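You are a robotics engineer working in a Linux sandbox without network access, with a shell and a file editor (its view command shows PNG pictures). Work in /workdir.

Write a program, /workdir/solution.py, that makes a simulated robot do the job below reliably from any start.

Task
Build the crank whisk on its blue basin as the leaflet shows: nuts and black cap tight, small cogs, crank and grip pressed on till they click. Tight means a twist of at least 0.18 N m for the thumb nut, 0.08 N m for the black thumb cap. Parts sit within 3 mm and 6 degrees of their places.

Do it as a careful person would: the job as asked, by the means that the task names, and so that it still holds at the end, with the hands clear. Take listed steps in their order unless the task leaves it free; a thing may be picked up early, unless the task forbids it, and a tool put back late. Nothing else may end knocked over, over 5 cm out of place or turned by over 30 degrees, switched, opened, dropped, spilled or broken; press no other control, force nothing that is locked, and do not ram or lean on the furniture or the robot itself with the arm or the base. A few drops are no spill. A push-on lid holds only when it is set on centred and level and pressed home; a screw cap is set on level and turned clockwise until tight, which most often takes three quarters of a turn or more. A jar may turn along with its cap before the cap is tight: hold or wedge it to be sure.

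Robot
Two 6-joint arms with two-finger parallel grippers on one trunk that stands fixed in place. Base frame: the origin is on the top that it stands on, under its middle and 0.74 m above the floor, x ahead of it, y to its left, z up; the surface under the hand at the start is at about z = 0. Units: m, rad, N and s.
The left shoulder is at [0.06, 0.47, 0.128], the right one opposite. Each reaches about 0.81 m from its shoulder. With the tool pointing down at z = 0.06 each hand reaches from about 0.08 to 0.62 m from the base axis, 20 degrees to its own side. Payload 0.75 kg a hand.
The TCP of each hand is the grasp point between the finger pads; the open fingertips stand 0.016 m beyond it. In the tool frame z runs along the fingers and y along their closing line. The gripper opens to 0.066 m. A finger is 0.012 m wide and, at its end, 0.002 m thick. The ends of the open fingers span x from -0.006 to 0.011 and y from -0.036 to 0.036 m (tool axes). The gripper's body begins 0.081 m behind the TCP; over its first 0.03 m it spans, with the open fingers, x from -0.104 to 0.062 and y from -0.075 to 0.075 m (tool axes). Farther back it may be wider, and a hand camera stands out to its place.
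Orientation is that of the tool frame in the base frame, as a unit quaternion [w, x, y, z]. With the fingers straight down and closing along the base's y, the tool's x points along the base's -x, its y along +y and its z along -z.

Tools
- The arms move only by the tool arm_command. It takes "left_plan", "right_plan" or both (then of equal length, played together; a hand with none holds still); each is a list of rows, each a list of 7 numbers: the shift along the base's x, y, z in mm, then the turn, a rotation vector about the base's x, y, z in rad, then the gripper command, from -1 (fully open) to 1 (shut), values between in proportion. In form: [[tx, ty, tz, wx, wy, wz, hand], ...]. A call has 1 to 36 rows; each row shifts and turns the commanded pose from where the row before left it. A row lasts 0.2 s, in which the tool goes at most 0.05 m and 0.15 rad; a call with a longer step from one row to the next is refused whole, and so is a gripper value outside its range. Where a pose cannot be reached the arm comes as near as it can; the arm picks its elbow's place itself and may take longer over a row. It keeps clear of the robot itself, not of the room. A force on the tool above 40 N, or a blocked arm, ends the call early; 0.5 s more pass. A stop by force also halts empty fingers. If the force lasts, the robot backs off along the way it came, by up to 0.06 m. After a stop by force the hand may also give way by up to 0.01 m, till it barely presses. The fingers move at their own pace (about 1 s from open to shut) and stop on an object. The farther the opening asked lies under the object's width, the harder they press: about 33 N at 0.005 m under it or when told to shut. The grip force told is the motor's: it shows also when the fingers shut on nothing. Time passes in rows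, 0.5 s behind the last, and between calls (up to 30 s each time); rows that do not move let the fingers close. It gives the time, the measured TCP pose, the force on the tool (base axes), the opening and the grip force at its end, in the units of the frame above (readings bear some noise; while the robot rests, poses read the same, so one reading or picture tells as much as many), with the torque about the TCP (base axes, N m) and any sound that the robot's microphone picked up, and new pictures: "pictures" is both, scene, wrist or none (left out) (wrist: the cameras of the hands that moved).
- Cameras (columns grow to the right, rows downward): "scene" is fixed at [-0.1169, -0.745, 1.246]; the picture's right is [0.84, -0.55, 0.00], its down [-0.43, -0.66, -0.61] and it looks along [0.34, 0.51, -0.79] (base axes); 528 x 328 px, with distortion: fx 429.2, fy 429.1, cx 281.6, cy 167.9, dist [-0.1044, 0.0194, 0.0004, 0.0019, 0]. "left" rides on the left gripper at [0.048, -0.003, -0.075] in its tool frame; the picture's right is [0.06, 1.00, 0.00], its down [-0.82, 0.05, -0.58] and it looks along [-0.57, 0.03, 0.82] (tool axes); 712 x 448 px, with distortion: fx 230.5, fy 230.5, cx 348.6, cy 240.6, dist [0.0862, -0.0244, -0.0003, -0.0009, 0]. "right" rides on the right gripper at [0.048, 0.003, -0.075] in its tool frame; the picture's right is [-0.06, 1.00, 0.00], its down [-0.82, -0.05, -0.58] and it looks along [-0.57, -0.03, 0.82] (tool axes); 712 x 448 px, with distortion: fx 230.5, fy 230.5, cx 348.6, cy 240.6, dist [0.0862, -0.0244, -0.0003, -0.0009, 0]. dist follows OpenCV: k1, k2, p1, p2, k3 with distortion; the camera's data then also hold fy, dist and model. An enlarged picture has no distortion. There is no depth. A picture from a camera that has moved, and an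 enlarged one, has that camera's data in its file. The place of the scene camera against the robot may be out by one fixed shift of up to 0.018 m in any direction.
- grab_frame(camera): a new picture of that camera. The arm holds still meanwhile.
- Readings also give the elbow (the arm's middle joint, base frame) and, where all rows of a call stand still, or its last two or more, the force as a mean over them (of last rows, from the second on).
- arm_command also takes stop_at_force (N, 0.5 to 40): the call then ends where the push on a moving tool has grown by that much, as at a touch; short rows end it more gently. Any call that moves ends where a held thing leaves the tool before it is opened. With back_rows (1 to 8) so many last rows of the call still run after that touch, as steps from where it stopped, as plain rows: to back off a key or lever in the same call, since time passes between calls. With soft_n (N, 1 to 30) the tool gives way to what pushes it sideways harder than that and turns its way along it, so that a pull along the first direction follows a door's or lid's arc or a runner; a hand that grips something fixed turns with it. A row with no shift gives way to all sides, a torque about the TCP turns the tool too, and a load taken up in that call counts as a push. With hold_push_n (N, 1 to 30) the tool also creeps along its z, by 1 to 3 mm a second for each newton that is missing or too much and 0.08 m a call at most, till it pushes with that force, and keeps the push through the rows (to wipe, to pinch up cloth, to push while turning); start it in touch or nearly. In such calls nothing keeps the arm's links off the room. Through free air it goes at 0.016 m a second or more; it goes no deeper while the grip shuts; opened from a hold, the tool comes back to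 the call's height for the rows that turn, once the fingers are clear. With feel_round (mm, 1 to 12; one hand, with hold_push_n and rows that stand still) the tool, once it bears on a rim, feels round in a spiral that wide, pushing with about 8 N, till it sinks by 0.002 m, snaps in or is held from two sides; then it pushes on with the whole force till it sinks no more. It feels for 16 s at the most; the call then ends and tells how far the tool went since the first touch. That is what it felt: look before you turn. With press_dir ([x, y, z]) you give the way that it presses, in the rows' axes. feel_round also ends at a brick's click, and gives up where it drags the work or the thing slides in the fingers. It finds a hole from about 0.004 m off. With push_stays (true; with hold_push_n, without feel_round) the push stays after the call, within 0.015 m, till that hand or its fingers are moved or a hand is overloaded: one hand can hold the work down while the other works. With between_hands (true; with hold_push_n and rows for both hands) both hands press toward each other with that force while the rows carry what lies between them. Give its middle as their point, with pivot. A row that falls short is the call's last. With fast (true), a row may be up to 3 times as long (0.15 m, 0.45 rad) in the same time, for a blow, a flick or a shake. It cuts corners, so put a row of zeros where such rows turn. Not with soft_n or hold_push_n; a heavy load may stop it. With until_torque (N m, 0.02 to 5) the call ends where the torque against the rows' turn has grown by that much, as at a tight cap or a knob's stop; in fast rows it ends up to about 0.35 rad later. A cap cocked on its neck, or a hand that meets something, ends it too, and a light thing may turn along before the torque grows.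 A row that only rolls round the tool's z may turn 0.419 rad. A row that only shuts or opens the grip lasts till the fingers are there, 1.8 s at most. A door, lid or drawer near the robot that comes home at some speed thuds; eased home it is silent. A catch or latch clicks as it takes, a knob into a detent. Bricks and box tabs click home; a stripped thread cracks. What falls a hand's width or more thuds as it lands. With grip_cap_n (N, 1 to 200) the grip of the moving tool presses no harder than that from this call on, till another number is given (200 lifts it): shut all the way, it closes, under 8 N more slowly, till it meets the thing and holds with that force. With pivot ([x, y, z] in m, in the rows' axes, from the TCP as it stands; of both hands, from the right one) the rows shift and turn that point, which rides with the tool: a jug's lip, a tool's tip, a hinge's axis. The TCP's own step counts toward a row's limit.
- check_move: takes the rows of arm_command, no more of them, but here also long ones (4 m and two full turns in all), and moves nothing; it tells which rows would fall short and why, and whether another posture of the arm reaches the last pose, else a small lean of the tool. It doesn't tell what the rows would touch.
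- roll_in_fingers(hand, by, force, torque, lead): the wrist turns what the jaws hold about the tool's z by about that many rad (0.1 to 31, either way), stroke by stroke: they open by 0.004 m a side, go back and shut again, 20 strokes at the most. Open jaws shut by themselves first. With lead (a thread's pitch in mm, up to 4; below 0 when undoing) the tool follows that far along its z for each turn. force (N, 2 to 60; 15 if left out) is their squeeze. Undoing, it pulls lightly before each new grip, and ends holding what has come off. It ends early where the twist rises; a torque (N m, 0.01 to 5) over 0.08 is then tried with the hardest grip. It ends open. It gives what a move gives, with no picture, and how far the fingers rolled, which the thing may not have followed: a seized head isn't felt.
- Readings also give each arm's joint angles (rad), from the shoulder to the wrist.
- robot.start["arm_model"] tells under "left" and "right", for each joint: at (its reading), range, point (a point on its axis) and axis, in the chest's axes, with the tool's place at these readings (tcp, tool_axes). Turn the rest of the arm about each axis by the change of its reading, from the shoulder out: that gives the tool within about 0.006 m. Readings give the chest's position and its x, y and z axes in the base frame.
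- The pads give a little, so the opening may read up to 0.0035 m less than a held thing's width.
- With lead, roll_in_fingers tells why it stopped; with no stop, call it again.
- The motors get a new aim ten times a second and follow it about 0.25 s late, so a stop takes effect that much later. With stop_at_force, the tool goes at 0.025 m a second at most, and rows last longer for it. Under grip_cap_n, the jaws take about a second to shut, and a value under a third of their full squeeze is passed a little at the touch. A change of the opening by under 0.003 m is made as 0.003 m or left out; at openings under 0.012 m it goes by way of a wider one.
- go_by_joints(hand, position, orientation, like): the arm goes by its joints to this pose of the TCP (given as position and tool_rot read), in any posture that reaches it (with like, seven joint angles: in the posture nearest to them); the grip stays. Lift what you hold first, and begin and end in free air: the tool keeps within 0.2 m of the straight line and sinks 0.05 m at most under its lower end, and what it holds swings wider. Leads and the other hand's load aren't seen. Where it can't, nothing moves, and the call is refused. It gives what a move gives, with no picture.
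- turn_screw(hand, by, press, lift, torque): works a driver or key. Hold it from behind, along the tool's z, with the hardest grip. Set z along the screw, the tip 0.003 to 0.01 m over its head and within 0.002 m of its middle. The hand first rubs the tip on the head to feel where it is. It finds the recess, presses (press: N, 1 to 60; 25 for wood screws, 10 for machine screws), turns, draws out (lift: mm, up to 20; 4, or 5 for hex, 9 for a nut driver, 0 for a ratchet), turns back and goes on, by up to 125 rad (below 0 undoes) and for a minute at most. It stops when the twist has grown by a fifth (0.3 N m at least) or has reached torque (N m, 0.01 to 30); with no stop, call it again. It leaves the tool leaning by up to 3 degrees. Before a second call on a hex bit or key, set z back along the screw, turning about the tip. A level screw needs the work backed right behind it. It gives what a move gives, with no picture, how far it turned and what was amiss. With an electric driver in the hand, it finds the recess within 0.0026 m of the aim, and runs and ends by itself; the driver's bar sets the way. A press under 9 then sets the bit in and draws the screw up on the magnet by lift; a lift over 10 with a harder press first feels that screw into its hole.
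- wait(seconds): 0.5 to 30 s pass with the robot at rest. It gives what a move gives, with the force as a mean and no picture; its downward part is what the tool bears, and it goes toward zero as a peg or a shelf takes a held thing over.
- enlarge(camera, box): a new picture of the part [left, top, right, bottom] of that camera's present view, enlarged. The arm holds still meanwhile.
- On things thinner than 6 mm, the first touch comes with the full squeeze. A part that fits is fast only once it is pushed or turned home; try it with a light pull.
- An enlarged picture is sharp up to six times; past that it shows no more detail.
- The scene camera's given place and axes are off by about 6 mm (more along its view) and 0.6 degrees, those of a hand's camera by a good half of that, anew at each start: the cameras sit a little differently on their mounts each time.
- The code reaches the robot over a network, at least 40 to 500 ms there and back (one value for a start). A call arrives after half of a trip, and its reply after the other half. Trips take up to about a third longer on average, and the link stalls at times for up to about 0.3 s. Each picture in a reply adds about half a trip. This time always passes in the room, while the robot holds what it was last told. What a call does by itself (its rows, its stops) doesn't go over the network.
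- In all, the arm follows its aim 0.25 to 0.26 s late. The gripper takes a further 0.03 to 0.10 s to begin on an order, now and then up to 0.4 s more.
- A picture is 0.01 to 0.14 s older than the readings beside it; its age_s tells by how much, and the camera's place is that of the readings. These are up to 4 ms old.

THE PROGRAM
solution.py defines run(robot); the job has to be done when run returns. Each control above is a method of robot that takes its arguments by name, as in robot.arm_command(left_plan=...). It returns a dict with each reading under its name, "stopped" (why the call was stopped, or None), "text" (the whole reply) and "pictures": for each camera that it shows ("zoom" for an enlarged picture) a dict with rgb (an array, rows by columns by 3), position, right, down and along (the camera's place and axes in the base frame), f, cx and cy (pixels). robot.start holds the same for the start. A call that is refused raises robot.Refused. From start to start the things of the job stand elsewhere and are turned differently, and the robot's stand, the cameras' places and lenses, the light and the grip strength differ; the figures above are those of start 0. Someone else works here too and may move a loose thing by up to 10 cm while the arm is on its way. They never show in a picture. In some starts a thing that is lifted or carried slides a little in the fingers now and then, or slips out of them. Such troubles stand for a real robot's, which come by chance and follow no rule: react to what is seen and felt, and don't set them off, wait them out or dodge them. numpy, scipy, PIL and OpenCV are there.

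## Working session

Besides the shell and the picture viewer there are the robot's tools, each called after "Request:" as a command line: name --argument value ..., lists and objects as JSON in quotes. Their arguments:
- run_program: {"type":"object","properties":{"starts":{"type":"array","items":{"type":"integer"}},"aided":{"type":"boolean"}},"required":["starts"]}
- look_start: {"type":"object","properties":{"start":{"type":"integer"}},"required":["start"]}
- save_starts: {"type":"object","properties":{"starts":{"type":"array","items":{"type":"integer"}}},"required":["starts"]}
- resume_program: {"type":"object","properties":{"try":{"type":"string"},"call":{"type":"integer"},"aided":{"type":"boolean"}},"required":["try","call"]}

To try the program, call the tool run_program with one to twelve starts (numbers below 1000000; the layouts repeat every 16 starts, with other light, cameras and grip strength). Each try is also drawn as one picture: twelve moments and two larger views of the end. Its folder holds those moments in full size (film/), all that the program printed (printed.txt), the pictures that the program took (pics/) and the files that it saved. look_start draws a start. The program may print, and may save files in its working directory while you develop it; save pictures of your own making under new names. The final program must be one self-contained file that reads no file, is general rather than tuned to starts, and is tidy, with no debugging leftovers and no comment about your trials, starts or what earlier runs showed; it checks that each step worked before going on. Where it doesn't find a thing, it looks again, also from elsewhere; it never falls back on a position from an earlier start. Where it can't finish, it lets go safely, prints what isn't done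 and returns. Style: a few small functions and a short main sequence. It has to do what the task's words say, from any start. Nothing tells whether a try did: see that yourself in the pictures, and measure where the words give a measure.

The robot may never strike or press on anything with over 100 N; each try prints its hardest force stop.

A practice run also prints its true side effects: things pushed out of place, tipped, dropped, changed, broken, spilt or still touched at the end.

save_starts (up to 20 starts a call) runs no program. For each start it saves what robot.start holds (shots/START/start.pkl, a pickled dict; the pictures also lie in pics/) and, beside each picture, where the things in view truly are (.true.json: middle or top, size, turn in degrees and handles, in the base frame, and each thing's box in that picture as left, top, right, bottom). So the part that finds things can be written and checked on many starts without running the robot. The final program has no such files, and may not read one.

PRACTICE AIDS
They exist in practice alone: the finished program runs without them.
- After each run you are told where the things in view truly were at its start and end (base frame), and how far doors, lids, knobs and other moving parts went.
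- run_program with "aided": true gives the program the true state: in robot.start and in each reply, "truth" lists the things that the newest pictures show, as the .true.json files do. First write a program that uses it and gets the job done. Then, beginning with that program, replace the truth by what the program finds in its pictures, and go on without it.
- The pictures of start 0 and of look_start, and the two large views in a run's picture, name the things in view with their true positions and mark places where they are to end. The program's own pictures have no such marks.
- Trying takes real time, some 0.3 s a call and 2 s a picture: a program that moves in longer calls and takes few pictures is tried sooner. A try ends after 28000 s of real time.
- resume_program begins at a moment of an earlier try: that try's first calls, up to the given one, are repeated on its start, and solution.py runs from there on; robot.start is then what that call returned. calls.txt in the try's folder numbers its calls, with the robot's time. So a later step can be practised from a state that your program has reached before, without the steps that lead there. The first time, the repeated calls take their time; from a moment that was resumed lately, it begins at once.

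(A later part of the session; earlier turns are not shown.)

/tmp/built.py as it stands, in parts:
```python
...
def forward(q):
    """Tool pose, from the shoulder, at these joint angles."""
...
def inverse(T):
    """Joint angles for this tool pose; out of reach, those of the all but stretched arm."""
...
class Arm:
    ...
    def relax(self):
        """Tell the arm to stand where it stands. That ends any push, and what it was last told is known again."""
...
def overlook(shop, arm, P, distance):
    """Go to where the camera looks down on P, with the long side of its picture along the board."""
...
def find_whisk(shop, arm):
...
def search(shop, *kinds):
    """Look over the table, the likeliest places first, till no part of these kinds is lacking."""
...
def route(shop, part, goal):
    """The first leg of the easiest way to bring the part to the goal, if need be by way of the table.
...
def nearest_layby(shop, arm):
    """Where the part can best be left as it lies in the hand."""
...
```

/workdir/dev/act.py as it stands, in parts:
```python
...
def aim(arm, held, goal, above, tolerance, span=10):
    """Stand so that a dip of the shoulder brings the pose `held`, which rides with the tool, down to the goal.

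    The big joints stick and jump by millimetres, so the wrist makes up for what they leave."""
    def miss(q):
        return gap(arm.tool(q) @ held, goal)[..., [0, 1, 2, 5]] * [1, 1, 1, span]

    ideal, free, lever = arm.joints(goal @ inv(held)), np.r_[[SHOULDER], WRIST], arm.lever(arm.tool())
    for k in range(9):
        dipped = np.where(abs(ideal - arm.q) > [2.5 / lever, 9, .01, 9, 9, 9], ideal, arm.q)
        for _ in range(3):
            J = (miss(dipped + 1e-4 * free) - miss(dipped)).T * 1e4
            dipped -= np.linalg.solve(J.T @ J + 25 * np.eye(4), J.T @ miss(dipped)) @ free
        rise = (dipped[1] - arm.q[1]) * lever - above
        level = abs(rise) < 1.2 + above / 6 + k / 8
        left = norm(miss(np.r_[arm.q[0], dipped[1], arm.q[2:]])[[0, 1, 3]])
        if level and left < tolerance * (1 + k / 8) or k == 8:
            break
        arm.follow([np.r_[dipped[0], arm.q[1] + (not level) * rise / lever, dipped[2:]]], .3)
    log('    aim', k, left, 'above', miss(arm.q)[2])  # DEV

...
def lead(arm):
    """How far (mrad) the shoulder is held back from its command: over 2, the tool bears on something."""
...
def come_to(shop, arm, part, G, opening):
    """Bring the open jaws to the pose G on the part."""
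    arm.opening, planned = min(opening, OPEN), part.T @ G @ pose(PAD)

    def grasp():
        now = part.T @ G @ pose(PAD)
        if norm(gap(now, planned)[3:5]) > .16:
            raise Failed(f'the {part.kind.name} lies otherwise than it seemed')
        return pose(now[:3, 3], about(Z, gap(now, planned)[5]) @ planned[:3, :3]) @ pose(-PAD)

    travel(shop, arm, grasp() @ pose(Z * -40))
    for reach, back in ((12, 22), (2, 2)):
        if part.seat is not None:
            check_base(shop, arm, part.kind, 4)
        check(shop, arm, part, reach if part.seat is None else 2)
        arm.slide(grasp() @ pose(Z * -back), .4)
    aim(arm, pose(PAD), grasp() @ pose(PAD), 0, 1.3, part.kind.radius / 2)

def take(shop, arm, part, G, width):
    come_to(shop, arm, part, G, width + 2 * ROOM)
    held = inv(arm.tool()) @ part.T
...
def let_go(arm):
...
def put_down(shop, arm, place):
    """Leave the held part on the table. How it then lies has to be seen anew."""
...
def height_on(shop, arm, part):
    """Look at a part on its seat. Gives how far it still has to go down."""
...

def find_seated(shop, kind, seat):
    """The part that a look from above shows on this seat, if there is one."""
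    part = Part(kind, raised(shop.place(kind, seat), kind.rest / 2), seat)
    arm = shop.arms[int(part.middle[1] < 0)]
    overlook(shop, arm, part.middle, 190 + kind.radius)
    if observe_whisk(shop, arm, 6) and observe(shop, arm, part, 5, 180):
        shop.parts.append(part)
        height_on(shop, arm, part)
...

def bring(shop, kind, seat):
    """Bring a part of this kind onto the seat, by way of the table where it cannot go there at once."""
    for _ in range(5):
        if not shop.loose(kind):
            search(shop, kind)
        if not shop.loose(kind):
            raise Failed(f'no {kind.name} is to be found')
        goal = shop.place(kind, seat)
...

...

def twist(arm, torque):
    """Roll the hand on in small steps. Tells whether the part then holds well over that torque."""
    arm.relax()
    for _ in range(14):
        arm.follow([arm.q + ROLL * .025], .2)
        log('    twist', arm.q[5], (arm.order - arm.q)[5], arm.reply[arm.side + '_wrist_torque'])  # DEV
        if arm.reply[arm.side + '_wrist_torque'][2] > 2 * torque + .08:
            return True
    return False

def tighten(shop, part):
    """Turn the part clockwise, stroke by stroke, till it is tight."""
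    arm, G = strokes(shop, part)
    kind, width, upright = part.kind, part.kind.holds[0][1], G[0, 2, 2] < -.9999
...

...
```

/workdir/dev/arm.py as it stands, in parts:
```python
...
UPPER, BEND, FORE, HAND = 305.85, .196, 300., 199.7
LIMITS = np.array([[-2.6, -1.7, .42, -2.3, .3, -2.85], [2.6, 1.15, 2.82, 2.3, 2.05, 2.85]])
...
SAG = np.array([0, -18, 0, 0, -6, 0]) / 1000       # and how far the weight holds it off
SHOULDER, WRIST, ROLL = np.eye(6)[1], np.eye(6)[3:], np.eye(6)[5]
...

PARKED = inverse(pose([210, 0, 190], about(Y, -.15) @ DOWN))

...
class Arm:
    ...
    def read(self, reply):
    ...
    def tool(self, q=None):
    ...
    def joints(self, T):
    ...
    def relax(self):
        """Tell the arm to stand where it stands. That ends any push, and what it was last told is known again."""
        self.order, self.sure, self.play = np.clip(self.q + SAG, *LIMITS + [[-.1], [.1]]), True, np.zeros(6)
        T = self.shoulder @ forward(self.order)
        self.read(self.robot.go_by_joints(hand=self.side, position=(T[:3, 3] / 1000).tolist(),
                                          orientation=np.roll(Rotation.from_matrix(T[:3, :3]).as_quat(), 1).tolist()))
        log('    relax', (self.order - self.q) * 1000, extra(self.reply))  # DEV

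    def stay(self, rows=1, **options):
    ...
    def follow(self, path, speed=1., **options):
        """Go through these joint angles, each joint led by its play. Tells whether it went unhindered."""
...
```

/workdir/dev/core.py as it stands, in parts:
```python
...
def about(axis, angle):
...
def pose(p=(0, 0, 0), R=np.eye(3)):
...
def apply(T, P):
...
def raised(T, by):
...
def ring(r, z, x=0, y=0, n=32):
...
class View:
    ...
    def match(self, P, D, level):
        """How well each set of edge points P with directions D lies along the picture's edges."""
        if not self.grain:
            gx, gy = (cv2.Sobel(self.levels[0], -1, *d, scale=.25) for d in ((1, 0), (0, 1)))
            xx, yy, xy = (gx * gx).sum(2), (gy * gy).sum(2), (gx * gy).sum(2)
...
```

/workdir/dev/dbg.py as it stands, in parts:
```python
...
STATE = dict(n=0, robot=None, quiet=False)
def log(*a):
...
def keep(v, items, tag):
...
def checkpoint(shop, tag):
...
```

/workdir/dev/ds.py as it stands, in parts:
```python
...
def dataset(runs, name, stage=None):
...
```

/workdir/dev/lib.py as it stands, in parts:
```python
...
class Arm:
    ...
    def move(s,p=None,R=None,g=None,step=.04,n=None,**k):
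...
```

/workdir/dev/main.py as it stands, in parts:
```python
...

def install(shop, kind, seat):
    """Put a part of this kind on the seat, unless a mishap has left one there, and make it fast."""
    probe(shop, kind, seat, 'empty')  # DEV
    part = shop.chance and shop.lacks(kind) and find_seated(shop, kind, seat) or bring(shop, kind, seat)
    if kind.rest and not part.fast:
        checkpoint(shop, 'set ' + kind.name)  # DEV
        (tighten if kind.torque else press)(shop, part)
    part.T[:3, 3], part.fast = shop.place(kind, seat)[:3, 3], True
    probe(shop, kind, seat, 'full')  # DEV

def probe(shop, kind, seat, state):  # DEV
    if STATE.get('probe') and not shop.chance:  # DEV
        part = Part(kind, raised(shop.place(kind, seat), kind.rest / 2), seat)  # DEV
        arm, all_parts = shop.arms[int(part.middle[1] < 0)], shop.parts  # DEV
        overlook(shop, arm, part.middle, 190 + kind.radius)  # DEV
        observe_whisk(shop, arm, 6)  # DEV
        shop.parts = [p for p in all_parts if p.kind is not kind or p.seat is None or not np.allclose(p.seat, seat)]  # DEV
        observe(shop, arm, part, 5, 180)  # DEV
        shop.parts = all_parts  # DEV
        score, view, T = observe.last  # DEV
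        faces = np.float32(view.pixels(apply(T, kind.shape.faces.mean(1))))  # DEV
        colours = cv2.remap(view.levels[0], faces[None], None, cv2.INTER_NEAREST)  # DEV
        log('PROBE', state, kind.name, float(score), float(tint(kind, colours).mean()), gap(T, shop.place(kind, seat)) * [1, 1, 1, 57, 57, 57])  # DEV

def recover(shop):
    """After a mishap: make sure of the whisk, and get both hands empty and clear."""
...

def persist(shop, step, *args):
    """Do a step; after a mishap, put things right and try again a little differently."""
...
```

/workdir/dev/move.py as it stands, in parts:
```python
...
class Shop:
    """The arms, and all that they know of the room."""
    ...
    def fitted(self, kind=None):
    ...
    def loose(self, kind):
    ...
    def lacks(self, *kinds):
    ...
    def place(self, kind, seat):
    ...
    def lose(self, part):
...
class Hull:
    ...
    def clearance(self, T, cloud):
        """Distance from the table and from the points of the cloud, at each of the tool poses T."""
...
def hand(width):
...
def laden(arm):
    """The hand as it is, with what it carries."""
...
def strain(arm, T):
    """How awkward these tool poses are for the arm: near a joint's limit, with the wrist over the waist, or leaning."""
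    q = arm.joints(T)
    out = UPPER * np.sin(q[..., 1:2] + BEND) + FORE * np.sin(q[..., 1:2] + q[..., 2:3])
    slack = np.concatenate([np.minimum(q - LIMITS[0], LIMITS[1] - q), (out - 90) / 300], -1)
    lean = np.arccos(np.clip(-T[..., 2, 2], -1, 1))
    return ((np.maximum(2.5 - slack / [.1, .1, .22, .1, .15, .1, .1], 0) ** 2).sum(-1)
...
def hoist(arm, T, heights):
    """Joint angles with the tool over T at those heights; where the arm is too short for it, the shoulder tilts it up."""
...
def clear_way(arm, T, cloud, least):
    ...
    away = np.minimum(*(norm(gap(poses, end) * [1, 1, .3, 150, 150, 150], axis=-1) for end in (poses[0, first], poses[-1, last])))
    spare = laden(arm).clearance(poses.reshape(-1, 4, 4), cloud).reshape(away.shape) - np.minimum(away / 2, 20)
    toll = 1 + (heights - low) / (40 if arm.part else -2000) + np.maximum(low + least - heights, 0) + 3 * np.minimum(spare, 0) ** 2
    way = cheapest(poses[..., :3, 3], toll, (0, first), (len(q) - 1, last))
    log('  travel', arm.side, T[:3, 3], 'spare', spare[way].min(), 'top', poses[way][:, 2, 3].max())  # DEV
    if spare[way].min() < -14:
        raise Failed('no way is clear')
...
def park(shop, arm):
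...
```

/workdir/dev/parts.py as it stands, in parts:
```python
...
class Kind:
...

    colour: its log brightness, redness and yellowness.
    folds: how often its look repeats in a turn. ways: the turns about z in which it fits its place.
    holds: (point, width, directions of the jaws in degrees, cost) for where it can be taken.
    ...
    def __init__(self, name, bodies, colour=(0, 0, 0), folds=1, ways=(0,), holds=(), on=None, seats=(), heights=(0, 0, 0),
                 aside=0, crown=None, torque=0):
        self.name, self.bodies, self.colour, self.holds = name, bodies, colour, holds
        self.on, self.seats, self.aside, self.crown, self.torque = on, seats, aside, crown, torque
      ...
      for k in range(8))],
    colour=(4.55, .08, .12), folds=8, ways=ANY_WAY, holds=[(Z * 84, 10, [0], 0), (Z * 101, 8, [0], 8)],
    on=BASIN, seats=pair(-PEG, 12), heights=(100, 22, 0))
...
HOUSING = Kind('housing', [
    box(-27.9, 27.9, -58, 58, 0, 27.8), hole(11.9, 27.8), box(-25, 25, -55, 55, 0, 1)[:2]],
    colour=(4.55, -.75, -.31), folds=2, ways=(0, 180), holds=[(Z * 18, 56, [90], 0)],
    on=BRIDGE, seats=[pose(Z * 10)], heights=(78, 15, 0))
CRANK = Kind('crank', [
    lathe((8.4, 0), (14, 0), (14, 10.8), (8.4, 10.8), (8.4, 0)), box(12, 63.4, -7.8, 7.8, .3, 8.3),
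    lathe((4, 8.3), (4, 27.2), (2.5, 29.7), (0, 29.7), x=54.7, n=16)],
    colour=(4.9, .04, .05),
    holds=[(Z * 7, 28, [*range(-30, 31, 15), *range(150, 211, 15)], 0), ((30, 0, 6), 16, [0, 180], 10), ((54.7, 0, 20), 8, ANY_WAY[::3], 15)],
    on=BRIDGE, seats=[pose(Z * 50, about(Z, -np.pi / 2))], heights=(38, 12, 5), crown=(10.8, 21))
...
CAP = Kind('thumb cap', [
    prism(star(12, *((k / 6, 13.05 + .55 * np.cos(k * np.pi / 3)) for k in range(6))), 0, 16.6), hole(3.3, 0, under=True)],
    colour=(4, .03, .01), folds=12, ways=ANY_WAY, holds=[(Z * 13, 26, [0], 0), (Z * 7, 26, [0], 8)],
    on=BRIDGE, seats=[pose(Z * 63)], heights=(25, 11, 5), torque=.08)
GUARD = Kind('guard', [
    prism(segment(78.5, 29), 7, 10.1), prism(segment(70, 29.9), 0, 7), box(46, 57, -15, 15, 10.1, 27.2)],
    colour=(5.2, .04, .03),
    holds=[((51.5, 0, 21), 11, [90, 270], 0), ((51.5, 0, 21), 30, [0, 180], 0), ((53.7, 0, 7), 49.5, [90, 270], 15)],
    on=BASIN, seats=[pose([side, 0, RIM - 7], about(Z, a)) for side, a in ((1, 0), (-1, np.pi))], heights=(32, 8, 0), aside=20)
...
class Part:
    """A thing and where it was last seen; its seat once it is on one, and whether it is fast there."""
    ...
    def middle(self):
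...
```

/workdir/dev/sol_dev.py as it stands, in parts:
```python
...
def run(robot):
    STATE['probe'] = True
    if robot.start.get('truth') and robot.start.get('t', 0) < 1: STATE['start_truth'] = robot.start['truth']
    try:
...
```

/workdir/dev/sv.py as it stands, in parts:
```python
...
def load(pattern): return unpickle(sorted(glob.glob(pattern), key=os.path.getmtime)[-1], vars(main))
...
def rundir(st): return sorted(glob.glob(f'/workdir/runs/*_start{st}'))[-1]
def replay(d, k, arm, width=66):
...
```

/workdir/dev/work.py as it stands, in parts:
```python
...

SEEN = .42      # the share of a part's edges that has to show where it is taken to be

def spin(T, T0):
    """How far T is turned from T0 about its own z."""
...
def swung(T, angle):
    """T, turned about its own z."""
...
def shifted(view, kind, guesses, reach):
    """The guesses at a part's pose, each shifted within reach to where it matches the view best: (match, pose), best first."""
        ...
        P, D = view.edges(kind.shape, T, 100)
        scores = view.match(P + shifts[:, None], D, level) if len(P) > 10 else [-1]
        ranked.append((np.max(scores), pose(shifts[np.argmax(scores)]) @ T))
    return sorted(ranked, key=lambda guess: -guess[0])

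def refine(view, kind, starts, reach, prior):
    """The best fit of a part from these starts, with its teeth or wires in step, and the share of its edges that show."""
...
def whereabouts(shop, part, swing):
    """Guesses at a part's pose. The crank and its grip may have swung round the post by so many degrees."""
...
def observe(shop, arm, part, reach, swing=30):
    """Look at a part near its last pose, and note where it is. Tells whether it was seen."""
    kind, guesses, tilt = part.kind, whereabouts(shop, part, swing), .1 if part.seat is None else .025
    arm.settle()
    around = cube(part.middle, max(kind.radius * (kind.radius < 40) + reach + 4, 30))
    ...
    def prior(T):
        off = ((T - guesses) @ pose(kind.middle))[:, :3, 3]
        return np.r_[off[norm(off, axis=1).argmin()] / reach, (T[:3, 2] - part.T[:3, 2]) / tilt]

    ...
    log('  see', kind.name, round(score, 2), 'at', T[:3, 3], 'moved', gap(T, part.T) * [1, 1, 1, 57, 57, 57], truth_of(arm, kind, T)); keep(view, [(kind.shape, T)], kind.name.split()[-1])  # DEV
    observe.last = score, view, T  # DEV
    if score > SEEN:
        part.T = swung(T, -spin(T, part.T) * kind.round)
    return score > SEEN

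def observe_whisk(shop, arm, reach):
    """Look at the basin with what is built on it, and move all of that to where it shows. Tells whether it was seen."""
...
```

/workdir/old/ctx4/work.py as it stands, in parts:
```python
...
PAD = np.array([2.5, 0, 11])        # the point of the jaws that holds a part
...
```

```bash
cd /workdir && cat > dev/sol_keepout.py <<'EOF'
import sys; sys.path.insert(0, '/workdir/dev')
from main import *
import re
def run(robot):
    shop = Shop(Spy(robot))
    for arm in shop.arms: arm.park()
    rng = np.random.default_rng(1); out = []
    for arm in shop.arms:
        arm.relax(); n = 0
        here = forward(arm.order)
        while n < 170:
            heading = rng.uniform(-1.75, .6) * (1 if arm.side == 'left' else -1)
            lean, swing, roll = rng.uniform(0, 1.25), rng.uniform(-np.pi, np.pi) * rng.choice([1, .4]), rng.uniform(-2.5, 2.5)
            z = rng.choice([22, 22, 22, 60, 150, 250]) - 128
            R = about(Z, heading + swing) @ about(Y, -lean) @ DOWN @ about(Z, roll + swing)
            r = np.arange(360, 60, -10)
            T = pose(np.outer(r, about(Z, heading) @ X) + Z * z, R)
            q = inverse(T); ok = np.minimum(q - LIMITS[0], LIMITS[1] - q).min(1) > 0
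            if not ok[0] or not ok[10]: continue
            T = T[:int(np.cumprod(ok).sum())]
            lead_in = forward(np.linspace(arm.order, q[0], 6))
            P = np.r_[lead_in, T[1:]]
            plan = [[*map(float, row), -1.] for row in gap(P[1:], P[:-1])]
            try: rep = robot.check_move(**{arm.side + '_plan': plan})
            except robot.Refused as e: log('refused', e); n += 1; continue
            n += 1
            out.append((arm.side, arm.shoulder, P[1:], rep['text']))
    pickle.dump(out, open('keepout.pkl', 'wb'))
EOF
cp dev/sol_keepout.py solution.py
```

```text
(no output)
```

Request:
run_program --starts '[78]' --aided true

```text
start 78: the program ran to its end; ended at 140 s after 346 calls; force stops 0; side effects: none; picture: runs/036_start78/film.png
truly, at the start (base frame, m): eared whisking basin middle [0.344, -0.004, 0.072], turned -90.0 degrees; whisk bridge middle [0.333, 0.296, 0.061], turned -90.0 degrees; wire beater middle [0.611, 0.027, 0.022], turned 92.0 degrees; wire beater middle [0.422, 0.273, 0.068], turned 87.0 degrees; splash guard middle [0.456, -0.229, 0.027], turned -90.0 degrees; splash guard middle [0.366, -0.229, 0.027], turned -90.0 degrees; drive cog middle [0.183, -0.098, 0.038], turned 104.0 degrees; cog housing middle [0.444, -0.417, 0.026], turned -76.0 degrees; small cog middle [0.151, 0.149, 0.012], turned -73.0 degrees; thumb nut middle [0.163, 0.337, 0.013], turned 77.0 degrees; small cog middle [0.216, -0.482, 0.013], turned 0.0 degrees; thumb nut middle [0.186, 0.213, 0.02], turned -126.0 degrees; crank arm middle [0.218, -0.341, 0.027], turned -137.0 degrees; black thumb cap middle [0.265, 0.137, 0.021], turned 172.0 degrees; crank grip middle [0.339, -0.362, 0.024],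 turned 142.0 degrees; whisk board middle [0.344, -0.004, 0.016], turned -90.0 degrees
truly, at the end (base frame, m): eared whisking basin middle [0.344, -0.004, 0.072], turned -90.0 degrees; whisk bridge middle [0.333, 0.296, 0.061], turned -90.0 degrees; wire beater middle [0.611, 0.027, 0.022], turned 92.0 degrees; wire beater middle [0.422, 0.273, 0.068], turned 87.0 degrees; splash guard middle [0.456, -0.229, 0.027], turned -90.0 degrees; splash guard middle [0.366, -0.229, 0.027], turned -90.0 degrees; drive cog middle [0.183, -0.098, 0.038], turned 104.0 degrees; cog housing middle [0.444, -0.417, 0.026], turned -76.0 degrees; small cog middle [0.151, 0.149, 0.012], turned -73.0 degrees; thumb nut middle [0.163, 0.337, 0.013], turned 77.0 degrees; small cog middle [0.216, -0.482, 0.013], turned 0.0 degrees; thumb nut middle [0.186, 0.213, 0.02], turned -126.0 degrees; crank arm middle [0.218, -0.341, 0.027], turned -137.0 degrees; black thumb cap middle [0.265, 0.137, 0.021], turned 172.0 degrees; crank grip middle [0.339, -0.362, 0.024], turned 142.0 degrees
```

```bash
cd /workdir && cp dev/sol_dev.py solution.py; cat > /tmp/t22.py <<'EOF'
from sv import *
import collections
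D=pickle.load(open('/workdir/runs/036_start78/keepout.pkl','rb'))
print(len(D)); print(collections.Counter(re.sub(r'[\d.]+','#',d[3])[:150] for d in D).most_common(5))
print([d[3][:400] for d in D if 'body' in d[3]][:2])
EOF
dev/py /tmp/t22.py | cut -c1-1200
```

```text
340
[('every row is in reach', 127), ("left hand would fall short: row #, #, # (row #: the arm would meet the robot's body; short by # m and # rad; no clear posture reaches the last pose fr", 19), ("right hand would fall short: row #, #, #, # (row #: the arm would meet the robot's body; short by # m and # rad; no clear posture reaches the last pos", 14), ("right hand would fall short: row # (row #: the arm would meet the robot's body; short by # m and # rad; no clear posture reaches the last pose from he", 14), ("left hand would fall short: row #, # (row #: the arm would meet the robot's body; short by # m and # rad; no clear posture reaches the last pose from ", 13)]
["left hand would fall short: row 32, 33, 34 (row 32: the arm would meet the robot's body; short by 0.004 m and 0.0 rad; no clear posture reaches the last pose from here; it does with the tool turned by [-0.052, 0.419, -0.314] rad about the base axes)", "left hand would fall short: row 22, 23, 24, 25 (row 22: the arm would meet the robot's body; short by 0.012 m and 0.0 rad; no clear posture reaches the last pose from here)"]
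```

```bash
cd /workdir && cat > /tmp/t22.py <<'EOF'
from sv import *
import collections
D=pickle.load(open('/workdir/runs/036_start78/keepout.pkl','rb'))
rows=[]
def seg(A,B,P):
    t=np.clip(((P-A)*(B-A)).sum(-1)/((B-A)**2).sum(-1),0,1); return norm(A+t[...,None]*(B-A)-P,axis=-1)
data=[]
for side,sh,P,text in D:
    m=re.search(r'row ([\d, ]+) \(row \d+: ([^;]*)',text)
    bad=np.zeros(len(P),bool)
    if m:
        if 'body' not in m[2]: print(m[2]); continue
        f=int(m[1].split(',')[0])-1
        if f<5: continue
        bad[f]=True; P=P[:f+1]; bad=bad[:f+1]
    for T,b in zip(P[4:],bad[4:]): data.append((side=='left',T,b))
left=np.array([d[0] for d in data]); T=np.array([d[1] for d in data]); bad=np.array([d[2] for d in data])
pickle.dump((left,T,bad),open('/tmp/keep.pkl','wb'))
print(len(T),bad.sum())
Tr=pose(Z*128)@T
cloud=np.float32(PEDESTAL.dots)
c=hand(40).clearance(raised(Tr,1000),cloud+np.float32(Z*1000))
print('own clearance at first bad',np.percentile(c[bad],[0,10,50,90,100]))
for back in (0,40,80,120,160,200):
    p=Tr[:,:3,3]-Tr[:,:3,2]*back; r=norm(p[:,:2],axis=1)
    print(back,'bad r',np.percentile(r[bad],[0,10,50,90,100]),'good r min',np.percentile(r[~bad],[0,1,5]))
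q=inverse(T)
for i in np.flatnonzero(bad)[:40]:
    w=Tr[i,:3,3]-Tr[i,:3,2]*200
    print(int(left[i]),'tcp r,z',round(norm(Tr[i,:2,3])),round(Tr[i,2,3]),'wrist',round(norm(w[:2])),round(w[2]),'q',q[i],'c',round(c[i]))
EOF
dev/py /tmp/t22.py | cut -c1-150
```

```text
the arm can't take that pose from this posture
the arm can't take that pose from this posture
7351 205
own clearance at first bad [-30.73 -13.33  -1.38   8.56  21.77]
0 bad r [ 70. 100. 160. 200. 260.] good r min [ 70.  80. 120.]
40 bad r [ 57.75  91.32 162.   188.87 238.38] good r min [ 56.34  78.73 114.54]
80 bad r [ 45.59  89.24 165.52 185.71 217.9 ] good r min [ 42.72  74.23 108.2 ]
120 bad r [ 33.6   88.62 165.12 196.35 237.3 ] good r min [ 29.22  66.9  101.97]
160 bad r [ 22.07 101.47 163.71 216.01 270.59] good r min [16.13 57.5  95.81]
200 bad r [ 12.36 110.64 161.74 243.21 304.08] good r min [ 6.48 48.94 90.44]
1 tcp r,z 90 150 wrist 113 306 q [ 1.32 -0.82  2.63 -0.47  1.82  0.31] c -16
1 tcp r,z 190 22 wrist 158 219 q [-0.63 -0.38  2.73 -0.08  0.64 -1.08] c 8
1 tcp r,z 250 22 wrist 159 178 q [ 0.39 -0.19  2.78 -1.36  0.57 -2.3 ] c -2
1 tcp r,z 170 22 wrist 160 222 q [ 0.4  -0.38  2.72  0.01  0.76 -2.2 ] c 5
1 tcp r,z 170 22 wrist 209 183 q [-1.16 -0.06  2.61  0.58  1.08  0.59] c 7
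1 tcp r,z 140 150 wrist 118 261 q [ 1.25 -0.71  2.74 -0.78  1.74 -0.03] c -22
1 tcp r,z 80 150 wrist 35 343 q [-1.63 -1.21  2.6   0.21  1.58  1.79] c -10
1 tcp r,z 180 22 wrist 151 187 q [-2.07 -0.26  2.8   0.83  0.87 -0.87] c -1
1 tcp r,z 200 22 wrist 157 213 q [-0.44 -0.36  2.74  0.43  0.61  1.08] c 11
1 tcp r,z 130 22 wrist 263 125 q [-1.01  0.29  2.44 -0.38  1.41 -0.06] c -6
1 tcp r,z 190 22 wrist 148 217 q [-0.05 -0.42  2.76 -0.13  0.59 -1.01] c 6
1 tcp r,z 180 22 wrist 155 220 q [-0.82 -0.4   2.73  0.08  0.68  1.01] c 4
1 tcp r,z 150 60 wrist 232 232 q [-0.55 -0.16  2.47  0.26  1.32  1.09] c 11
1 tcp r,z 170 22 wrist 180 220 q [-0.74 -0.3   2.66 -0.17  0.85 -0.67] c 10
1 tcp r,z 100 150 wrist 132 300 q [-2.19 -0.72  2.61  0.49  1.79  0.25] c -17
1 tcp r,z 90 150 wrist 120 297 q [-1.35 -0.77  2.64  0.48  1.85 -1.38] c -13
1 tcp r,z 120 22 wrist 184 186 q [-0.92 -0.15  2.69 -0.41  1.13  0.96] c -5
1 tcp r,z 180 60 wrist 132 247 q [-0.25 -0.6   2.74  0.42  0.84 -2.36] c -5
1 tcp r,z 190 22 wrist 146 217 q [ 0.06 -0.42  2.77 -0.15  0.58  1.91] c 9
1 tcp r,z 180 22 wrist 162 198 q [-1.58 -0.28  2.75  0.68  0.85  1.38] c 1
1 tcp r,z 140 150 wrist 48 291 q [ 1.57 -1.16  2.77 -0.77  1.69 -0.97] c -31
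1 tcp r,z 180 60 wrist 127 237 q [-0.94 -0.59  2.78  0.61  0.88  0.92] c -5
1 tcp r,z 90 150 wrist 145 296 q [ 1.13 -0.66  2.59 -0.44  1.82 -0.06] c -12
1 tcp r,z 210 60 wrist 168 134 q [-0.37  0.08  2.78 -1.18  1.29  0.21] c -13
1 tcp r,z 150 22 wrist 201 210 q [ 0.19 -0.19  2.6  -0.22  1.03 -1.23] c 4
1 tcp r,z 170 60 wrist 145 240 q [-0.94 -0.52  2.72 -0.54  1.   -0.35] c -4
1 tcp r,z 80 150 wrist 73 337 q [-0.18 -1.03  2.59 -0.34  1.72  1.68] c -10
1 tcp r,z 150 22 wrist 154 222 q [-0.83 -0.41  2.73 -0.02  0.84 -0.4 ] c 4
1 tcp r,z 70 150 wrist 64 349 q [-1.94 -1.07  2.56  0.12  1.64 -1.14] c -9
1 tcp r,z 160 60 wrist 138 259 q [-0.71 -0.6   2.7   0.05  0.94 -2.42] c -11
1 tcp r,z 170 22 wrist 192 203 q [ 0.02 -0.19  2.64  0.47  0.96 -2.45] c 13
1 tcp r,z 260 22 wrist 154 160 q [-0.02 -0.1   2.81  1.65  0.67  2.04] c 0
1 tcp r,z 150 22 wrist 184 219 q [-1.27 -0.28  2.65  0.02  0.95 -0.7 ] c 3
1 tcp r,z 140 22 wrist 223 172 q [-1.7   0.02  2.57  0.43  1.2  -1.97] c -6
1 tcp r,z 170 22 wrist 133 218 q [-0.08 -0.48  2.8  -0.15  0.65  0.88] c 4
1 tcp r,z 130 22 wrist 224 155 q [-0.16  0.09  2.57 -0.45  1.26  1.23] c 0
1 tcp r,z 190 22 wrist 161 217 q [ 0.37 -0.36  2.72  0.27  0.67 -2.42] c 9
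1 tcp r,z 100 150 wrist 22 321 q [ 1.52 -1.3   2.69 -0.55  1.89  0.57] c -12
1 tcp r,z 180 60 wrist 120 249 q [-0.4  -0.67  2.77 -0.19  0.75 -1.45] c -4
1 tcp r,z 100 150 wrist 17 323 q [ 0.39 -1.32  2.68 -0.54  1.8   2.09] c -11
```

```bash
cd /workdir && cat > /tmp/t23.py <<'EOF'
from sv import *
from scipy.optimize import minimize
left,T,bad=pickle.load(open('/tmp/keep.pkl','rb'))
Tr=pose(Z*128)@T; q=inverse(T)
out=UPPER*np.sin(q[:,1]+BEND)+FORE*np.sin(q[:,1]+q[:,2])
near_=norm(Tr[:,:2,3],axis=1)<290
ok=(out>96)&(q[:,2]<2.8)&near_
Tr,bad,q=Tr[ok],bad[ok],q[ok]; print(len(Tr),bad.sum())
def ev(name,prof):
    cloud=np.float32(np.concatenate([ring(r,z,n=48) for r,z in prof]))
    c=hand(40).clearance(raised(Tr,1000),cloud+np.float32(Z*1000))
    print(name,'bad c',np.percentile(c[bad],[10,50,90,98,100]),'bad passed',(c[bad]>0).sum(),'good lost',(c[~bad]<0).sum())
    return c
ev('now',[(112,0),(112,20),(112,40),(112,55),(92,65),*((74,z) for z in range(70,200,20))])
for R,H in ((112,140),(112,180),(120,120),(120,160),(130,100),(130,130),(130,160),(140,100)):
    c=ev(f'{R} {H}',[*((R,z) for z in range(0,H+1,10)),(90,H+20),(74,200)])
# sphere model
def f(p):
    return np.min([norm(apply(Tr,[[p[k],0,p[k+1]]])[:,0]-Z*np.clip(apply(Tr,[[p[k],0,p[k+1]]])[:,0,2:],0,p[-1]),axis=1)-p[k+2] for k in range(0,len(p)-1,3)],0)
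def loss(p):
    c=f(p); return np.logaddexp(0,c[bad]/2+2).sum()*3+np.logaddexp(0,-c[~bad]/2).sum()
for p0 in ([0,-100,160,100],[0,-100,160,0,-20,120,100],[0,-100,160,-60,-130,140,0,-20,120,100],[0,-100,160,-60,-130,140,40,-80,130,0,-20,120,100]):
    r=minimize(loss,p0,method='Powell'); c=f(r.x)
    print(r.x.round(),'bad c',np.percentile(c[bad],[10,50,90,98,100]),'passed',(c[bad]>0).sum(),'lost',(c[~bad]<0).sum())
EOF
dev/py /tmp/t23.py | cut -c1-190
```

```text
4267 174
now bad c [-12.7    0.89  10.07  13.43  21.73] bad passed 92 good lost 193
112 140 bad c [-20.96 -14.95   0.24   5.74  10.65] bad passed 18 good lost 605
112 180 bad c [-21.74 -16.08  -2.39   5.07  10.65] bad passed 15 good lost 795
120 120 bad c [-21.28 -15.73  -3.92   0.91   4.24] bad passed 5 good lost 662
120 160 bad c [-21.81 -19.15  -5.38   0.15   4.24] bad passed 4 good lost 881
130 100 bad c [-20.64 -10.75  -5.78  -3.72  -1.42] bad passed 0 good lost 739
130 130 bad c [-21.82 -19.    -7.59  -4.34  -3.61] bad passed 0 good lost 920
130 160 bad c [-22.86 -20.06  -9.45  -4.34  -3.61] bad passed 0 good lost 1117
140 100 bad c [-20.92 -10.83  -6.4   -3.08   1.64] bad passed 2 good lost 938
[-11. -72. 188.  44.] bad c [-25.07  -8.8    3.28  14.68  26.95] passed 35 lost 157
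[-11. -72. 188.   0. -20. 120.  44.] bad c [-25.04  -8.79   3.29  14.69  26.92] passed 35 lost 157
[ -10.  -70.  186. -100. -137.  136.    0.  -20.  122.   44.] bad c [-24.47  -8.6    2.94  11.03  19.28] passed 31 lost 158
[ -10.  -69.  186.  -94. -137.  140.   53.  -80.  127.   23.  -20.  120.   44.] bad c [-24.74  -8.7    3.07  10.93  19.14] passed 32 lost 157
```

```bash
cd /workdir && cat > /tmp/t24.py <<'EOF'
from sv import *
from scipy.optimize import minimize
left,T,bad=pickle.load(open('/tmp/keep.pkl','rb'))
Tr=pose(Z*128)@T; q=inverse(T)
out=UPPER*np.sin(q[:,1]+BEND)+FORE*np.sin(q[:,1]+q[:,2])
nxt=np.r_[bad[1:],False]|np.r_[bad[2:],False,False]|np.r_[bad[3:],False,False,False]|bad
ok=(out>96)&(q[:,2]<2.8)&((norm(Tr[:,:2,3],axis=1)<230)|nxt)
Tr,bad,q,left=Tr[ok],bad[ok],q[ok],left[ok]; print(len(Tr),bad.sum())
def d(P,h):
    P=apply(Tr,P); return norm(P-Z*np.clip(P[...,2:],-500,h),axis=-1).min(1)
M={'one':(lambda p:d([[p[0],0,p[1]]],p[2])-p[3],[-10,-70,44,188]),
 'caps':(lambda p:d(np.linspace([p[0],0,p[1]],[p[0],0,p[4]],5),p[2])-p[3],[-10,-50,44,180,-120]),
 'ybar':(lambda p:d([[p[0],-p[4],p[1]],[p[0],0,p[1]],[p[0],p[4],p[1]]],p[2])-p[3],[-10,-70,44,160,30]),
 'xbar':(lambda p:d([[p[0],0,p[1]],[p[4],0,p[5]]],p[2])-p[3],[-40,-100,44,160,30,-60]),
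 'two':(lambda p:np.minimum(d([[p[0],0,p[1]]],p[2])-p[3],d([[p[4],0,p[5]]],p[6])-p[7]),[0,-40,30,170,0,-120,130,150]),
}
for n,(f,p0) in M.items():
    def loss(p):
        c=f(p); return np.logaddexp(0,c[bad]/2+2).sum()*3+np.logaddexp(0,-c[~bad]/2).sum()
    r=minimize(loss,p0,method='Powell'); r=minimize(loss,r.x,method='Nelder-Mead'); c=f(r.x)
    print(n,r.x.round(),round(r.fun),'bad c',np.percentile(c[bad],[10,50,90,98,100]),'passed',(c[bad]>0).sum(),'lost',(c[~bad]<0).sum())
    if n=='one':
        az=np.degrees(np.arctan2(Tr[:,1,3],Tr[:,0,3]))*np.where(left,1,-1)
        for lo in range(-100,40,20):
            m=bad&(az>lo)&(az<=lo+20); print('   az',lo,m.sum(),np.percentile(c[m],[10,50,90]) if m.any() else '')
EOF
dev/py /tmp/t24.py | cut -c1-190
```

```text
2448 174
one [-11. -72.  44. 188.] 1347 bad c [-25.09  -8.8    3.26  14.67  26.96] passed 35 lost 157
   az -100 24 [-22.05 -11.78  -4.8 ]
   az -80 23 [-33.85 -14.39  -0.03]
   az -60 30 [-21.99  -4.5    6.39]
   az -40 29 [-26.5   -8.25   3.19]
   az -20 27 [-19.14  -6.98   7.13]
   az 0 24 [-24.9   -8.63   2.87]
   az 20 17 [-21.95  -9.94   0.74]
caps [ -11.  -67.   46.  185. -156.] 1253 bad c [-24.84  -8.96   3.6   11.15  18.46] passed 37 lost 154
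ybar [ -5. -64.  43. 172.  18.] 1251 bad c [-21.83 -10.14   5.57  17.79  44.17] passed 29 lost 151
xbar [ -10.  -68.   45.  185.  -24. -142.] 1249 bad c [-24.14  -8.42   3.43  10.99  18.52] passed 34 lost 154
two [ -11.  -34.   39.  168.  -10. -110.   56.  190.] 1046 bad c [-21.91  -8.02   1.76   9.44  11.62] passed 23 lost 151
```

```bash
cd /workdir && cat > /tmp/t25.py <<'EOF'
import re,glob,numpy as np,collections
np.set_printoptions(precision=2,suppress=True,linewidth=200)
S=collections.defaultdict(lambda:[[],[]])
for f in glob.glob('/workdir/runs/03[245]_*/log.txt'):
    L=[re.sub(r' +',' ',l).replace('[ ','[') for l in open(f)]
    for i,l in enumerate(L):
        m=re.match(r' see ([a-z ]+) ([\d.]+) at \[(.*?)\] moved \[(.*?)\] \| err \[(.*?)\] tilt ([\d.]+)/(\d+) yaw ([-\d.]+)',l)
        if m and not any(x.startswith('PROBE empty') for x in L[i+1:i+3]):
            e=np.array(m[5].split(),float); t=abs(float(m[6])-float(m[7]))
            good=np.hypot(*e[:2])<3.5 and abs(e[2])<4.5 and (t<6 or float(m[7])>60)
            S[m[1]][not good].append(float(m[2]))
for k,(g,b) in S.items():
    print(f'{k:10s} n={len(g)}',np.sort(g)[:6],np.percentile(g,[10,50]),'BAD',np.sort(b)[::-1][:14])
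EOF
python /tmp/t25.py
```

```text
beater     n=230 [0.41 0.41 0.44 0.44 0.44 0.44] [0.51 0.66] BAD []
whisk      n=1355 [0.18 0.31 0.32 0.35 0.38 0.39] [0.58 0.67] BAD [0.74 0.67 0.43 0.32 0.29]
bridge     n=117 [0.61 0.65 0.66 0.66 0.66 0.67] [0.7  0.79] BAD [0.52 0.5 ]
thumb nut  n=520 [0.6  0.6  0.61 0.62 0.62 0.62] [0.75 0.82] BAD [0.75 0.74 0.68 0.58 0.56 0.02]
small cog  n=289 [0.6  0.61 0.62 0.62 0.64 0.64] [0.67 0.73] BAD [0.06 0.02 0.02]
drive cog  n=99 [0.71 0.72 0.73 0.74 0.74 0.74] [0.75 0.8 ] BAD []
housing    n=100 [0.49 0.56 0.6  0.68 0.69 0.71] [0.75 0.87] BAD []
crank      n=210 [0.38 0.44 0.46 0.49 0.5  0.51] [0.59 0.7 ] BAD [0.75 0.66 0.63 0.62 0.52 0.52]
grip       n=161 [0.46 0.54 0.61 0.63 0.64 0.64] [0.69 0.77] BAD [0.78 0.3  0.27]
thumb cap  n=199 [0.31 0.44 0.47 0.47 0.48 0.48] [0.51 0.73] BAD [0.77 0.7  0.64 0.6  0.34 0.34]
guard      n=136 [0.   0.   0.35 0.4  0.4  0.4 ] [0.47 0.65] BAD [0.6  0.55 0.54 0.49 0.48 0.48 0.47 0.46 0.46 0.46 0.45 0.44 0.43 0.43]
```

```bash
cd /workdir && python - <<'EOF'
def sub(f, a, b):
    s=open(f).read(); assert s.count(a)==1, (f, a, s.count(a)); open(f,'w').write(s.replace(a,b))
# core
sub('dev/core.py', '''        if not self.grain:
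''', '''        if P.shape[-2] < 10:
            return np.full(P.shape[:-2], -1.)
        if not self.grain:
''')
W='dev/work.py'
sub(W, "        scores = view.match(P + shifts[:, None], D, level) if len(P) > 10 else [-1]\n        ranked.append((np.max(scores), pose(shifts[np.argmax(scores)]) @ T))\n",
       "        scores = view.match(P + shifts[:, None], D, level)\n        ranked.append((scores.max(), pose(shifts[scores.argmax()]) @ T))\n")
sub(W, '''    """Look at a part near its last pose, and note where it is. Tells whether it was seen."""
    kind, guesses, tilt = part.kind, whereabouts(shop, part, swing), .1 if part.seat is None else .025
''', '''    """Look at a part near its last pose, and note where it is. Gives the share of its edges that show, 0 if too few."""
    kind, guesses = part.kind, whereabouts(shop, part, swing)
    up, play = (Z, LEVEL) if part is not arm.part and part.T[2, 2] > .997 else (part.T[:3, 2], .1)
''')
sub(W, "(T[:3, 2] - part.T[:3, 2]) / tilt]", "(T[:3, 2] - up) / play]")
sub(W, '''    if score > SEEN:
        part.T = swung(T, -spin(T, part.T) * kind.round)
    return score > SEEN
''', '''    if score < SEEN - kind.faint:
        return 0
    part.T = swung(T, -spin(T, part.T) * kind.round)
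    return score
''')
sub(W, "SEEN = .42      # the share of a part's edges that has to show where it is taken to be\n", "SEEN = .4       # the share of a part's edges that has to show where it is taken to be\nLEVEL = .01     # how far (rad) an upright part may seem tilted\n")
P='dev/parts.py'
sub(P, "aside=0, crown=None, torque=0):", "aside=0, crown=None, torque=0, faint=0):")
sub(P, "self.name, self.bodies, self.colour, self.holds = name, bodies, colour, holds", "self.name, self.bodies, self.colour, self.faint, self.holds = name, bodies, colour, faint, holds")
sub(P, "    colour: its log brightness, redness and yellowness.\n", "    colour: its log brightness, redness and yellowness. faint: the share of its edges that show too weakly to count on.\n")
sub(P, "colour=(4.55, .08, .12), folds=8,", "colour=(4.55, .08, .12), faint=.1, folds=8,")
sub(P, "colour=(5.2, .04, .03),\n", "colour=(5.2, .04, .03), faint=.1,\n")
sub(P, "((51.5, 0, 21), 30, [0, 180], 0)", "((51.5, 0, 21), 30, [180], 0)")
# arm
A='dev/arm.py'
sub(A, '''        self.order, self.sure, self.play = np.clip(self.q + SAG, *LIMITS + [[-.1], [.1]]), True, np.zeros(6)
        T = self.shoulder @ forward(self.order)
        self.read(self.robot.go_by_joints(hand=self.side, position=(T[:3, 3] / 1000).tolist(),
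                                          orientation=np.roll(Rotation.from_matrix(T[:3, :3]).as_quat(), 1).tolist()))
''', '''        self.order, self.play = np.clip(self.q + SAG, *LIMITS + [[-.1], [.1]]), np.zeros(6)
        T = self.shoulder @ forward(self.order)
        with suppress(self.robot.Refused):
            self.read(self.robot.go_by_joints(hand=self.side, position=(T[:3, 3] / 1000).tolist(),
                                              orientation=np.roll(Rotation.from_matrix(T[:3, :3]).as_quat(), 1).tolist()))
            self.sure = True
''')
sub(A, '''PARKED = inverse(''', '''def standoff(q):
    """How far the wrist stays from over the waist, and the hand from the arm's own foot."""
    wrist, palm = np.moveaxis((forward(q) @ np.array([[0, 0, -HAND, 1], [-10, 0, -72, 1]]).T)[..., :3, :], -1, 0)
    return np.minimum(norm(wrist[..., :2], axis=-1) - 90, norm(palm + 84 * Z, axis=-1) - 195)

PARKED = inverse(''')
M='dev/move.py'
sub(M, '''    """How awkward these tool poses are for the arm: near a joint's limit, with the wrist over the waist, or leaning."""
    q = arm.joints(T)
    out = UPPER * np.sin(q[..., 1:2] + BEND) + FORE * np.sin(q[..., 1:2] + q[..., 2:3])
    slack = np.concatenate([np.minimum(q - LIMITS[0], LIMITS[1] - q), (out - 90) / 300], -1)
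''', '''    """How awkward these tool poses are for the arm: near a joint's limit, near its own foot, or leaning."""
    q = arm.joints(T)
    slack = np.concatenate([np.minimum(q - LIMITS[0], LIMITS[1] - q), standoff(q)[..., None] / 250], -1)
''')
sub(M, "    spare = laden(arm).clearance(poses.reshape(-1, 4, 4), cloud).reshape(away.shape) - np.minimum(away / 2, 20)\n",
       "    free = laden(arm).clearance(poses.reshape(-1, 4, 4), cloud).reshape(away.shape)\n    spare = np.minimum(free - np.minimum(away / 2, 20), standoff(q))\n")
sub(M, "    if spare[way].min() < -14:", "    if spare[way].min() < min(spare[0, first], 0) - 14:")
C='dev/act.py'
sub(C, "        level = abs(rise) < 1.2 + above / 6 + k / 8\n", "        level = abs(rise) < 1.2 + above / 6 + k / 8 or rise > 0 and lead(arm) > 4\n")
sub(C, "    aim(arm, pose(PAD), grasp() @ pose(PAD), 0, 1.3, part.kind.radius / 2)\n", "    aim(arm, pose(PAD), grasp() @ pose(PAD), 0, 1.3, part.kind.radius / 2)\n    if lead(arm) > 4:\n        arm.relax()\n")
s=open(C).read()
a=s.index('def twist'); b=s.index('def tighten')
s=s[:a]+'''def twist(arm, torque):
    """Roll the hand on in small steps. Tells whether the part bears well over that torque, the wrist's friction aside."""
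    arm.relax()
    felt = []
    for _ in range(14):
        arm.follow([arm.q + ROLL * .025], .2)
        log('    twist', arm.q[5], (arm.order - arm.q)[5], arm.reply[arm.side + '_wrist_torque'])  # DEV
        felt.append(arm.reply[arm.side + '_wrist_torque'][2] - torque)
        if felt[-1] > torque + .08 or np.sum(np.greater(felt, .12)) == 3:
            return True
    return False

'''+s[b:]
a=s.index('def find_seated'); b=s.index('def bring')
s=s[:a]+'''def left_on(shop, kind, seat):
    """The part that a mishap has left on this seat, if any. One that the table does not show is sought there too."""
    search(shop, kind)
    known = [p for p in shop.fitted(kind) if not p.fast]
    part, = known or [Part(kind, raised(shop.place(kind, seat), kind.rest / 2), seat)]
    arm = shop.arms[int(part.middle[1] < 0)]
    if known or shop.lacks(kind):
        overlook(shop, arm, part.middle, 190 + kind.radius)
        if not known and observe_whisk(shop, arm, 6) and observe(shop, arm, part, 5, 180) > .52:
            shop.parts.append(part)
    if part in shop.parts:
        height_on(shop, arm, part)
        return part

'''+s[b:]
s=s.replace('''        if not shop.loose(kind):
            search(shop, kind)
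        if not shop.loose(kind):
''','''        if not shop.loose(kind):
''')
open(C,'w').write(s)
M='dev/main.py'
s=open(M).read()
a=s.index('def install'); b=s.index('def persist')
s=s[:a]+'''def install(shop, kind, seat):
    """Put a part of this kind on the seat, unless a mishap has left one there, and make it fast."""
    part = (shop.chance or shop.lacks(kind)) and left_on(shop, kind, seat) or bring(shop, kind, seat)
    if kind.rest and not part.fast:
        checkpoint(shop, 'set ' + kind.name)  # DEV
        (tighten if kind.torque else press)(shop, part)
    part.T[:3, 3], part.fast = shop.place(kind, seat)[:3, 3], True

def recover(shop):
    """After a mishap: make sure of the whisk, and get both hands empty and clear."""
    busy = max(shop.arms, key=lambda arm: norm(arm.q - PARKED))
    busy.relax()
    busy.stay(4)
    if busy.part and busy.width < 3:
        shop.lose(busy.part)
        busy.part = None
    if not busy.part:
        let_go(busy)
    elif norm(busy.part.middle[:2] - shop.basin.middle[:2]) < 120:
        busy.follow(hoist(busy, busy.tool(), busy.tool()[2, 3] + np.linspace(0, busy.part.kind.clear, 6)), .4)
    find_whisk(shop, busy)
    if busy.part:
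        put_down(shop, busy, nearest_layby(shop, busy))

'''+s[b:]
open(M,'w').write(s)
sub('dev/sol_dev.py', "    STATE['probe'] = True\n", "")
sub(W, "    observe.last = score, view, T  # DEV\n", "")
EOF
cat > /tmp/t26.py <<'EOF'
from ds import *
import work
for name,kind in (('crank',CRANK),('guard',GUARD),('housing',HOUSING),('thumb cap',CAP)):
    D=[e for e in dataset(['035'],name) if not e['held'] and e['at'][2]<20 and e['score']>.45 and norm(e['err'])<8 and e['tilt']<2][:14]
    res={}
    for e in D:
        v=replay(e['d'],e['k'],e['arm'],40)
        yaw=np.radians(e['yaw']+90*(kind in (HOUSING,GUARD))) 
        sh=load(e['ck']); p=min(sh.loose(kind),key=lambda p:norm(p.T[:3,3]-e['at']))
        T0=pose(e['at'],about(Z,spin(p.T,pose())))
        out=[]
        for sd in (.1,.01,.003):
            prior=lambda T: np.r_[(T-T0)[:3,3]/4,(T[:3,2]-Z)/sd]
            T,sc=refine(v,kind,[T0,*(T for _,T in shifted(v,kind,[T0],4)[:1])],4,prior)
            out.append((apply(T,kind.middle),np.degrees(np.arccos(T[2,2])),sc))
        for sd,o in zip((.1,.01,.003),out): res.setdefault(sd,[]).append(np.r_[e['err']+o[0]-out[0][0],o[1],o[2]])
    for sd,r in res.items():
        r=np.array(r); print(name,len(r),sd,'rms',np.sqrt((r[:,:4]**2).mean(0)),'mean z',r[:,2].mean().round(2),'min z',r[:,2].min().round(1),'score',r[:,4].mean().round(2))
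EOF
dev/py /tmp/t26.py 2>&1 | tail -14 | cut -c1-200
```

```text
crank 14 0.1 rms [1.13 0.92 2.12 1.56] mean z 0.09 min z -3.1 score 0.63
crank 14 0.01 rms [0.98 0.71 1.89 0.37] mean z 1.38 min z -2.4 score 0.65
crank 14 0.003 rms [1.04 0.81 1.99 0.07] mean z 1.25 min z -2.4 score 0.63
Traceback (most recent call last):
  File "/tmp/t26.py", line 9, in <module>
    sh=load(e['ck']); p=min(sh.loose(kind),key=lambda p:norm(p.T[:3,3]-e['at']))
                        ~~~^^^^^^^^^^^^^^^^^^^^^^^^^^^^^^^^^^^^^^^^^^^^^^^^^^^^^
ValueError: min() iterable argument is empty
```

```bash
cd /workdir && cat > /tmp/t27.py <<'EOF'
from sv import *
import time
def plan(shop,kind,seat):
    goal=shop.place(kind,seat); legs=[]
    for leg in range(5):
        (cost,arm,G,width,place,direct),part=min(((route(shop,p,goal),p) for p in shop.loose(kind)),key=lambda r:r[0][0])
        lean=lambda T:round(np.degrees(np.arccos(np.clip(-T[2,2],-1,1))))
        legs.append(f"{arm.side[0]}{cost:.0f} w{width:.0f} so{standoff(arm.joints(part.T@G)):.0f}({lean(part.T@G)}>{lean(place@G)}"+(")" if direct else f" t{180-lean(place)}@{place[0,3]:.0f},{place[1,3]:.0f})"))
        part.T=place
        if direct or cost>1e3: break
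    part.T,part.seat,part.fast=goal,seat,True
    return legs
for st in sys.argv[1:]:
    d=rundir(st) if st!='78' else '/workdir/runs/035_start78'
    f=[re.search(r'call (\d+)',l)[1] for l in open(d+'/log.txt') if 'CK searched' in l][0]
    shop=load(d+f'/ck/*_{f}.pkl'); line=[]
    for kind in STEPS:
        for seat in kind.seats:
            if not shop.loose(kind): line.append('NO '+kind.name); continue
            legs=plan(shop,kind,seat)
            if len(legs)>1 or int(legs[0].split()[0][1:])>12 or kind is GUARD: line.append(kind.name.split()[-1]+' '+' '.join(legs))
    print(st,' | '.join(line),flush=True)
EOF
dev/py /tmp/t27.py 78 71 72 73 75 77 49 50 51 52 53 54 48 58 60 2>&1 | cut -c1-420
```

```text
78 beater l61 w10 so484(54>15 t107@79,350) l10 w10 so224(47>60) | nut l35 w28 so24(39>38 t90@121,432) l6 w28 so213(53>38) | cog r15 w19 so6(54>38) | crank r20 w28 so38(9>8) | guard r14 w30 so180(9>8) | guard r1 w30 so261(1>0)
71 guard r3 w30 so206(1>0) | guard r7 w30 so12(14>0)
72 crank r14 w28 so118(16>15) | guard r18 w11 so281(7>8) | guard r1 w30 so194(2>0)
73 guard r14 w30 so202(7>8) | guard r1 w30 so262(0>0)
75 guard r16 w11 so263(7>8) | guard r1 w30 so194(2>0)
77 guard r2 w30 so163(2>0) | guard r2 w30 so241(1>0)
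49 guard r36 w11 so292(31>30 t0@-206,200) l16 w11 so101(8>8) | guard r1 w30 so194(2>0)
50 crank r17 w8 so217(5>30) | guard r24 w11 so286(31>30 t0@-314,140) l3 w30 so89(0>0) | guard r10 w30 so147(14>15)
51 guard r18 w11 so264(7>8) | guard r1 w30 so193(1>0)
52 guard r35 w30 so246(0>0 t0@-314,-140) l18 w11 so413(15>15) | guard r1 w30 so104(8>8)
53 guard r38 w11 so185(29>30 t0@-206,200) l18 w11 so115(15>15) | guard r2 w30 so265(2>0)
54 guard r17 w11 so260(9>8) | guard r1 w30 so160(1>0)
48 guard l18 w11 so412(14>15) | guard r1 w30 so266(1>0)
58 beater l37 w10 so398(16>9 t107@79,350) l10 w10 so216(47>60) | guard r38 w30 so160(39>38 t0@-233,153) l17 w11 so103(15>15) | guard r1 w30 so267(1>0)
60 nut r16 w28 so263(17>75) | guard r2 w30 so162(1>0) | guard r1 w30 so240(0>0)
```

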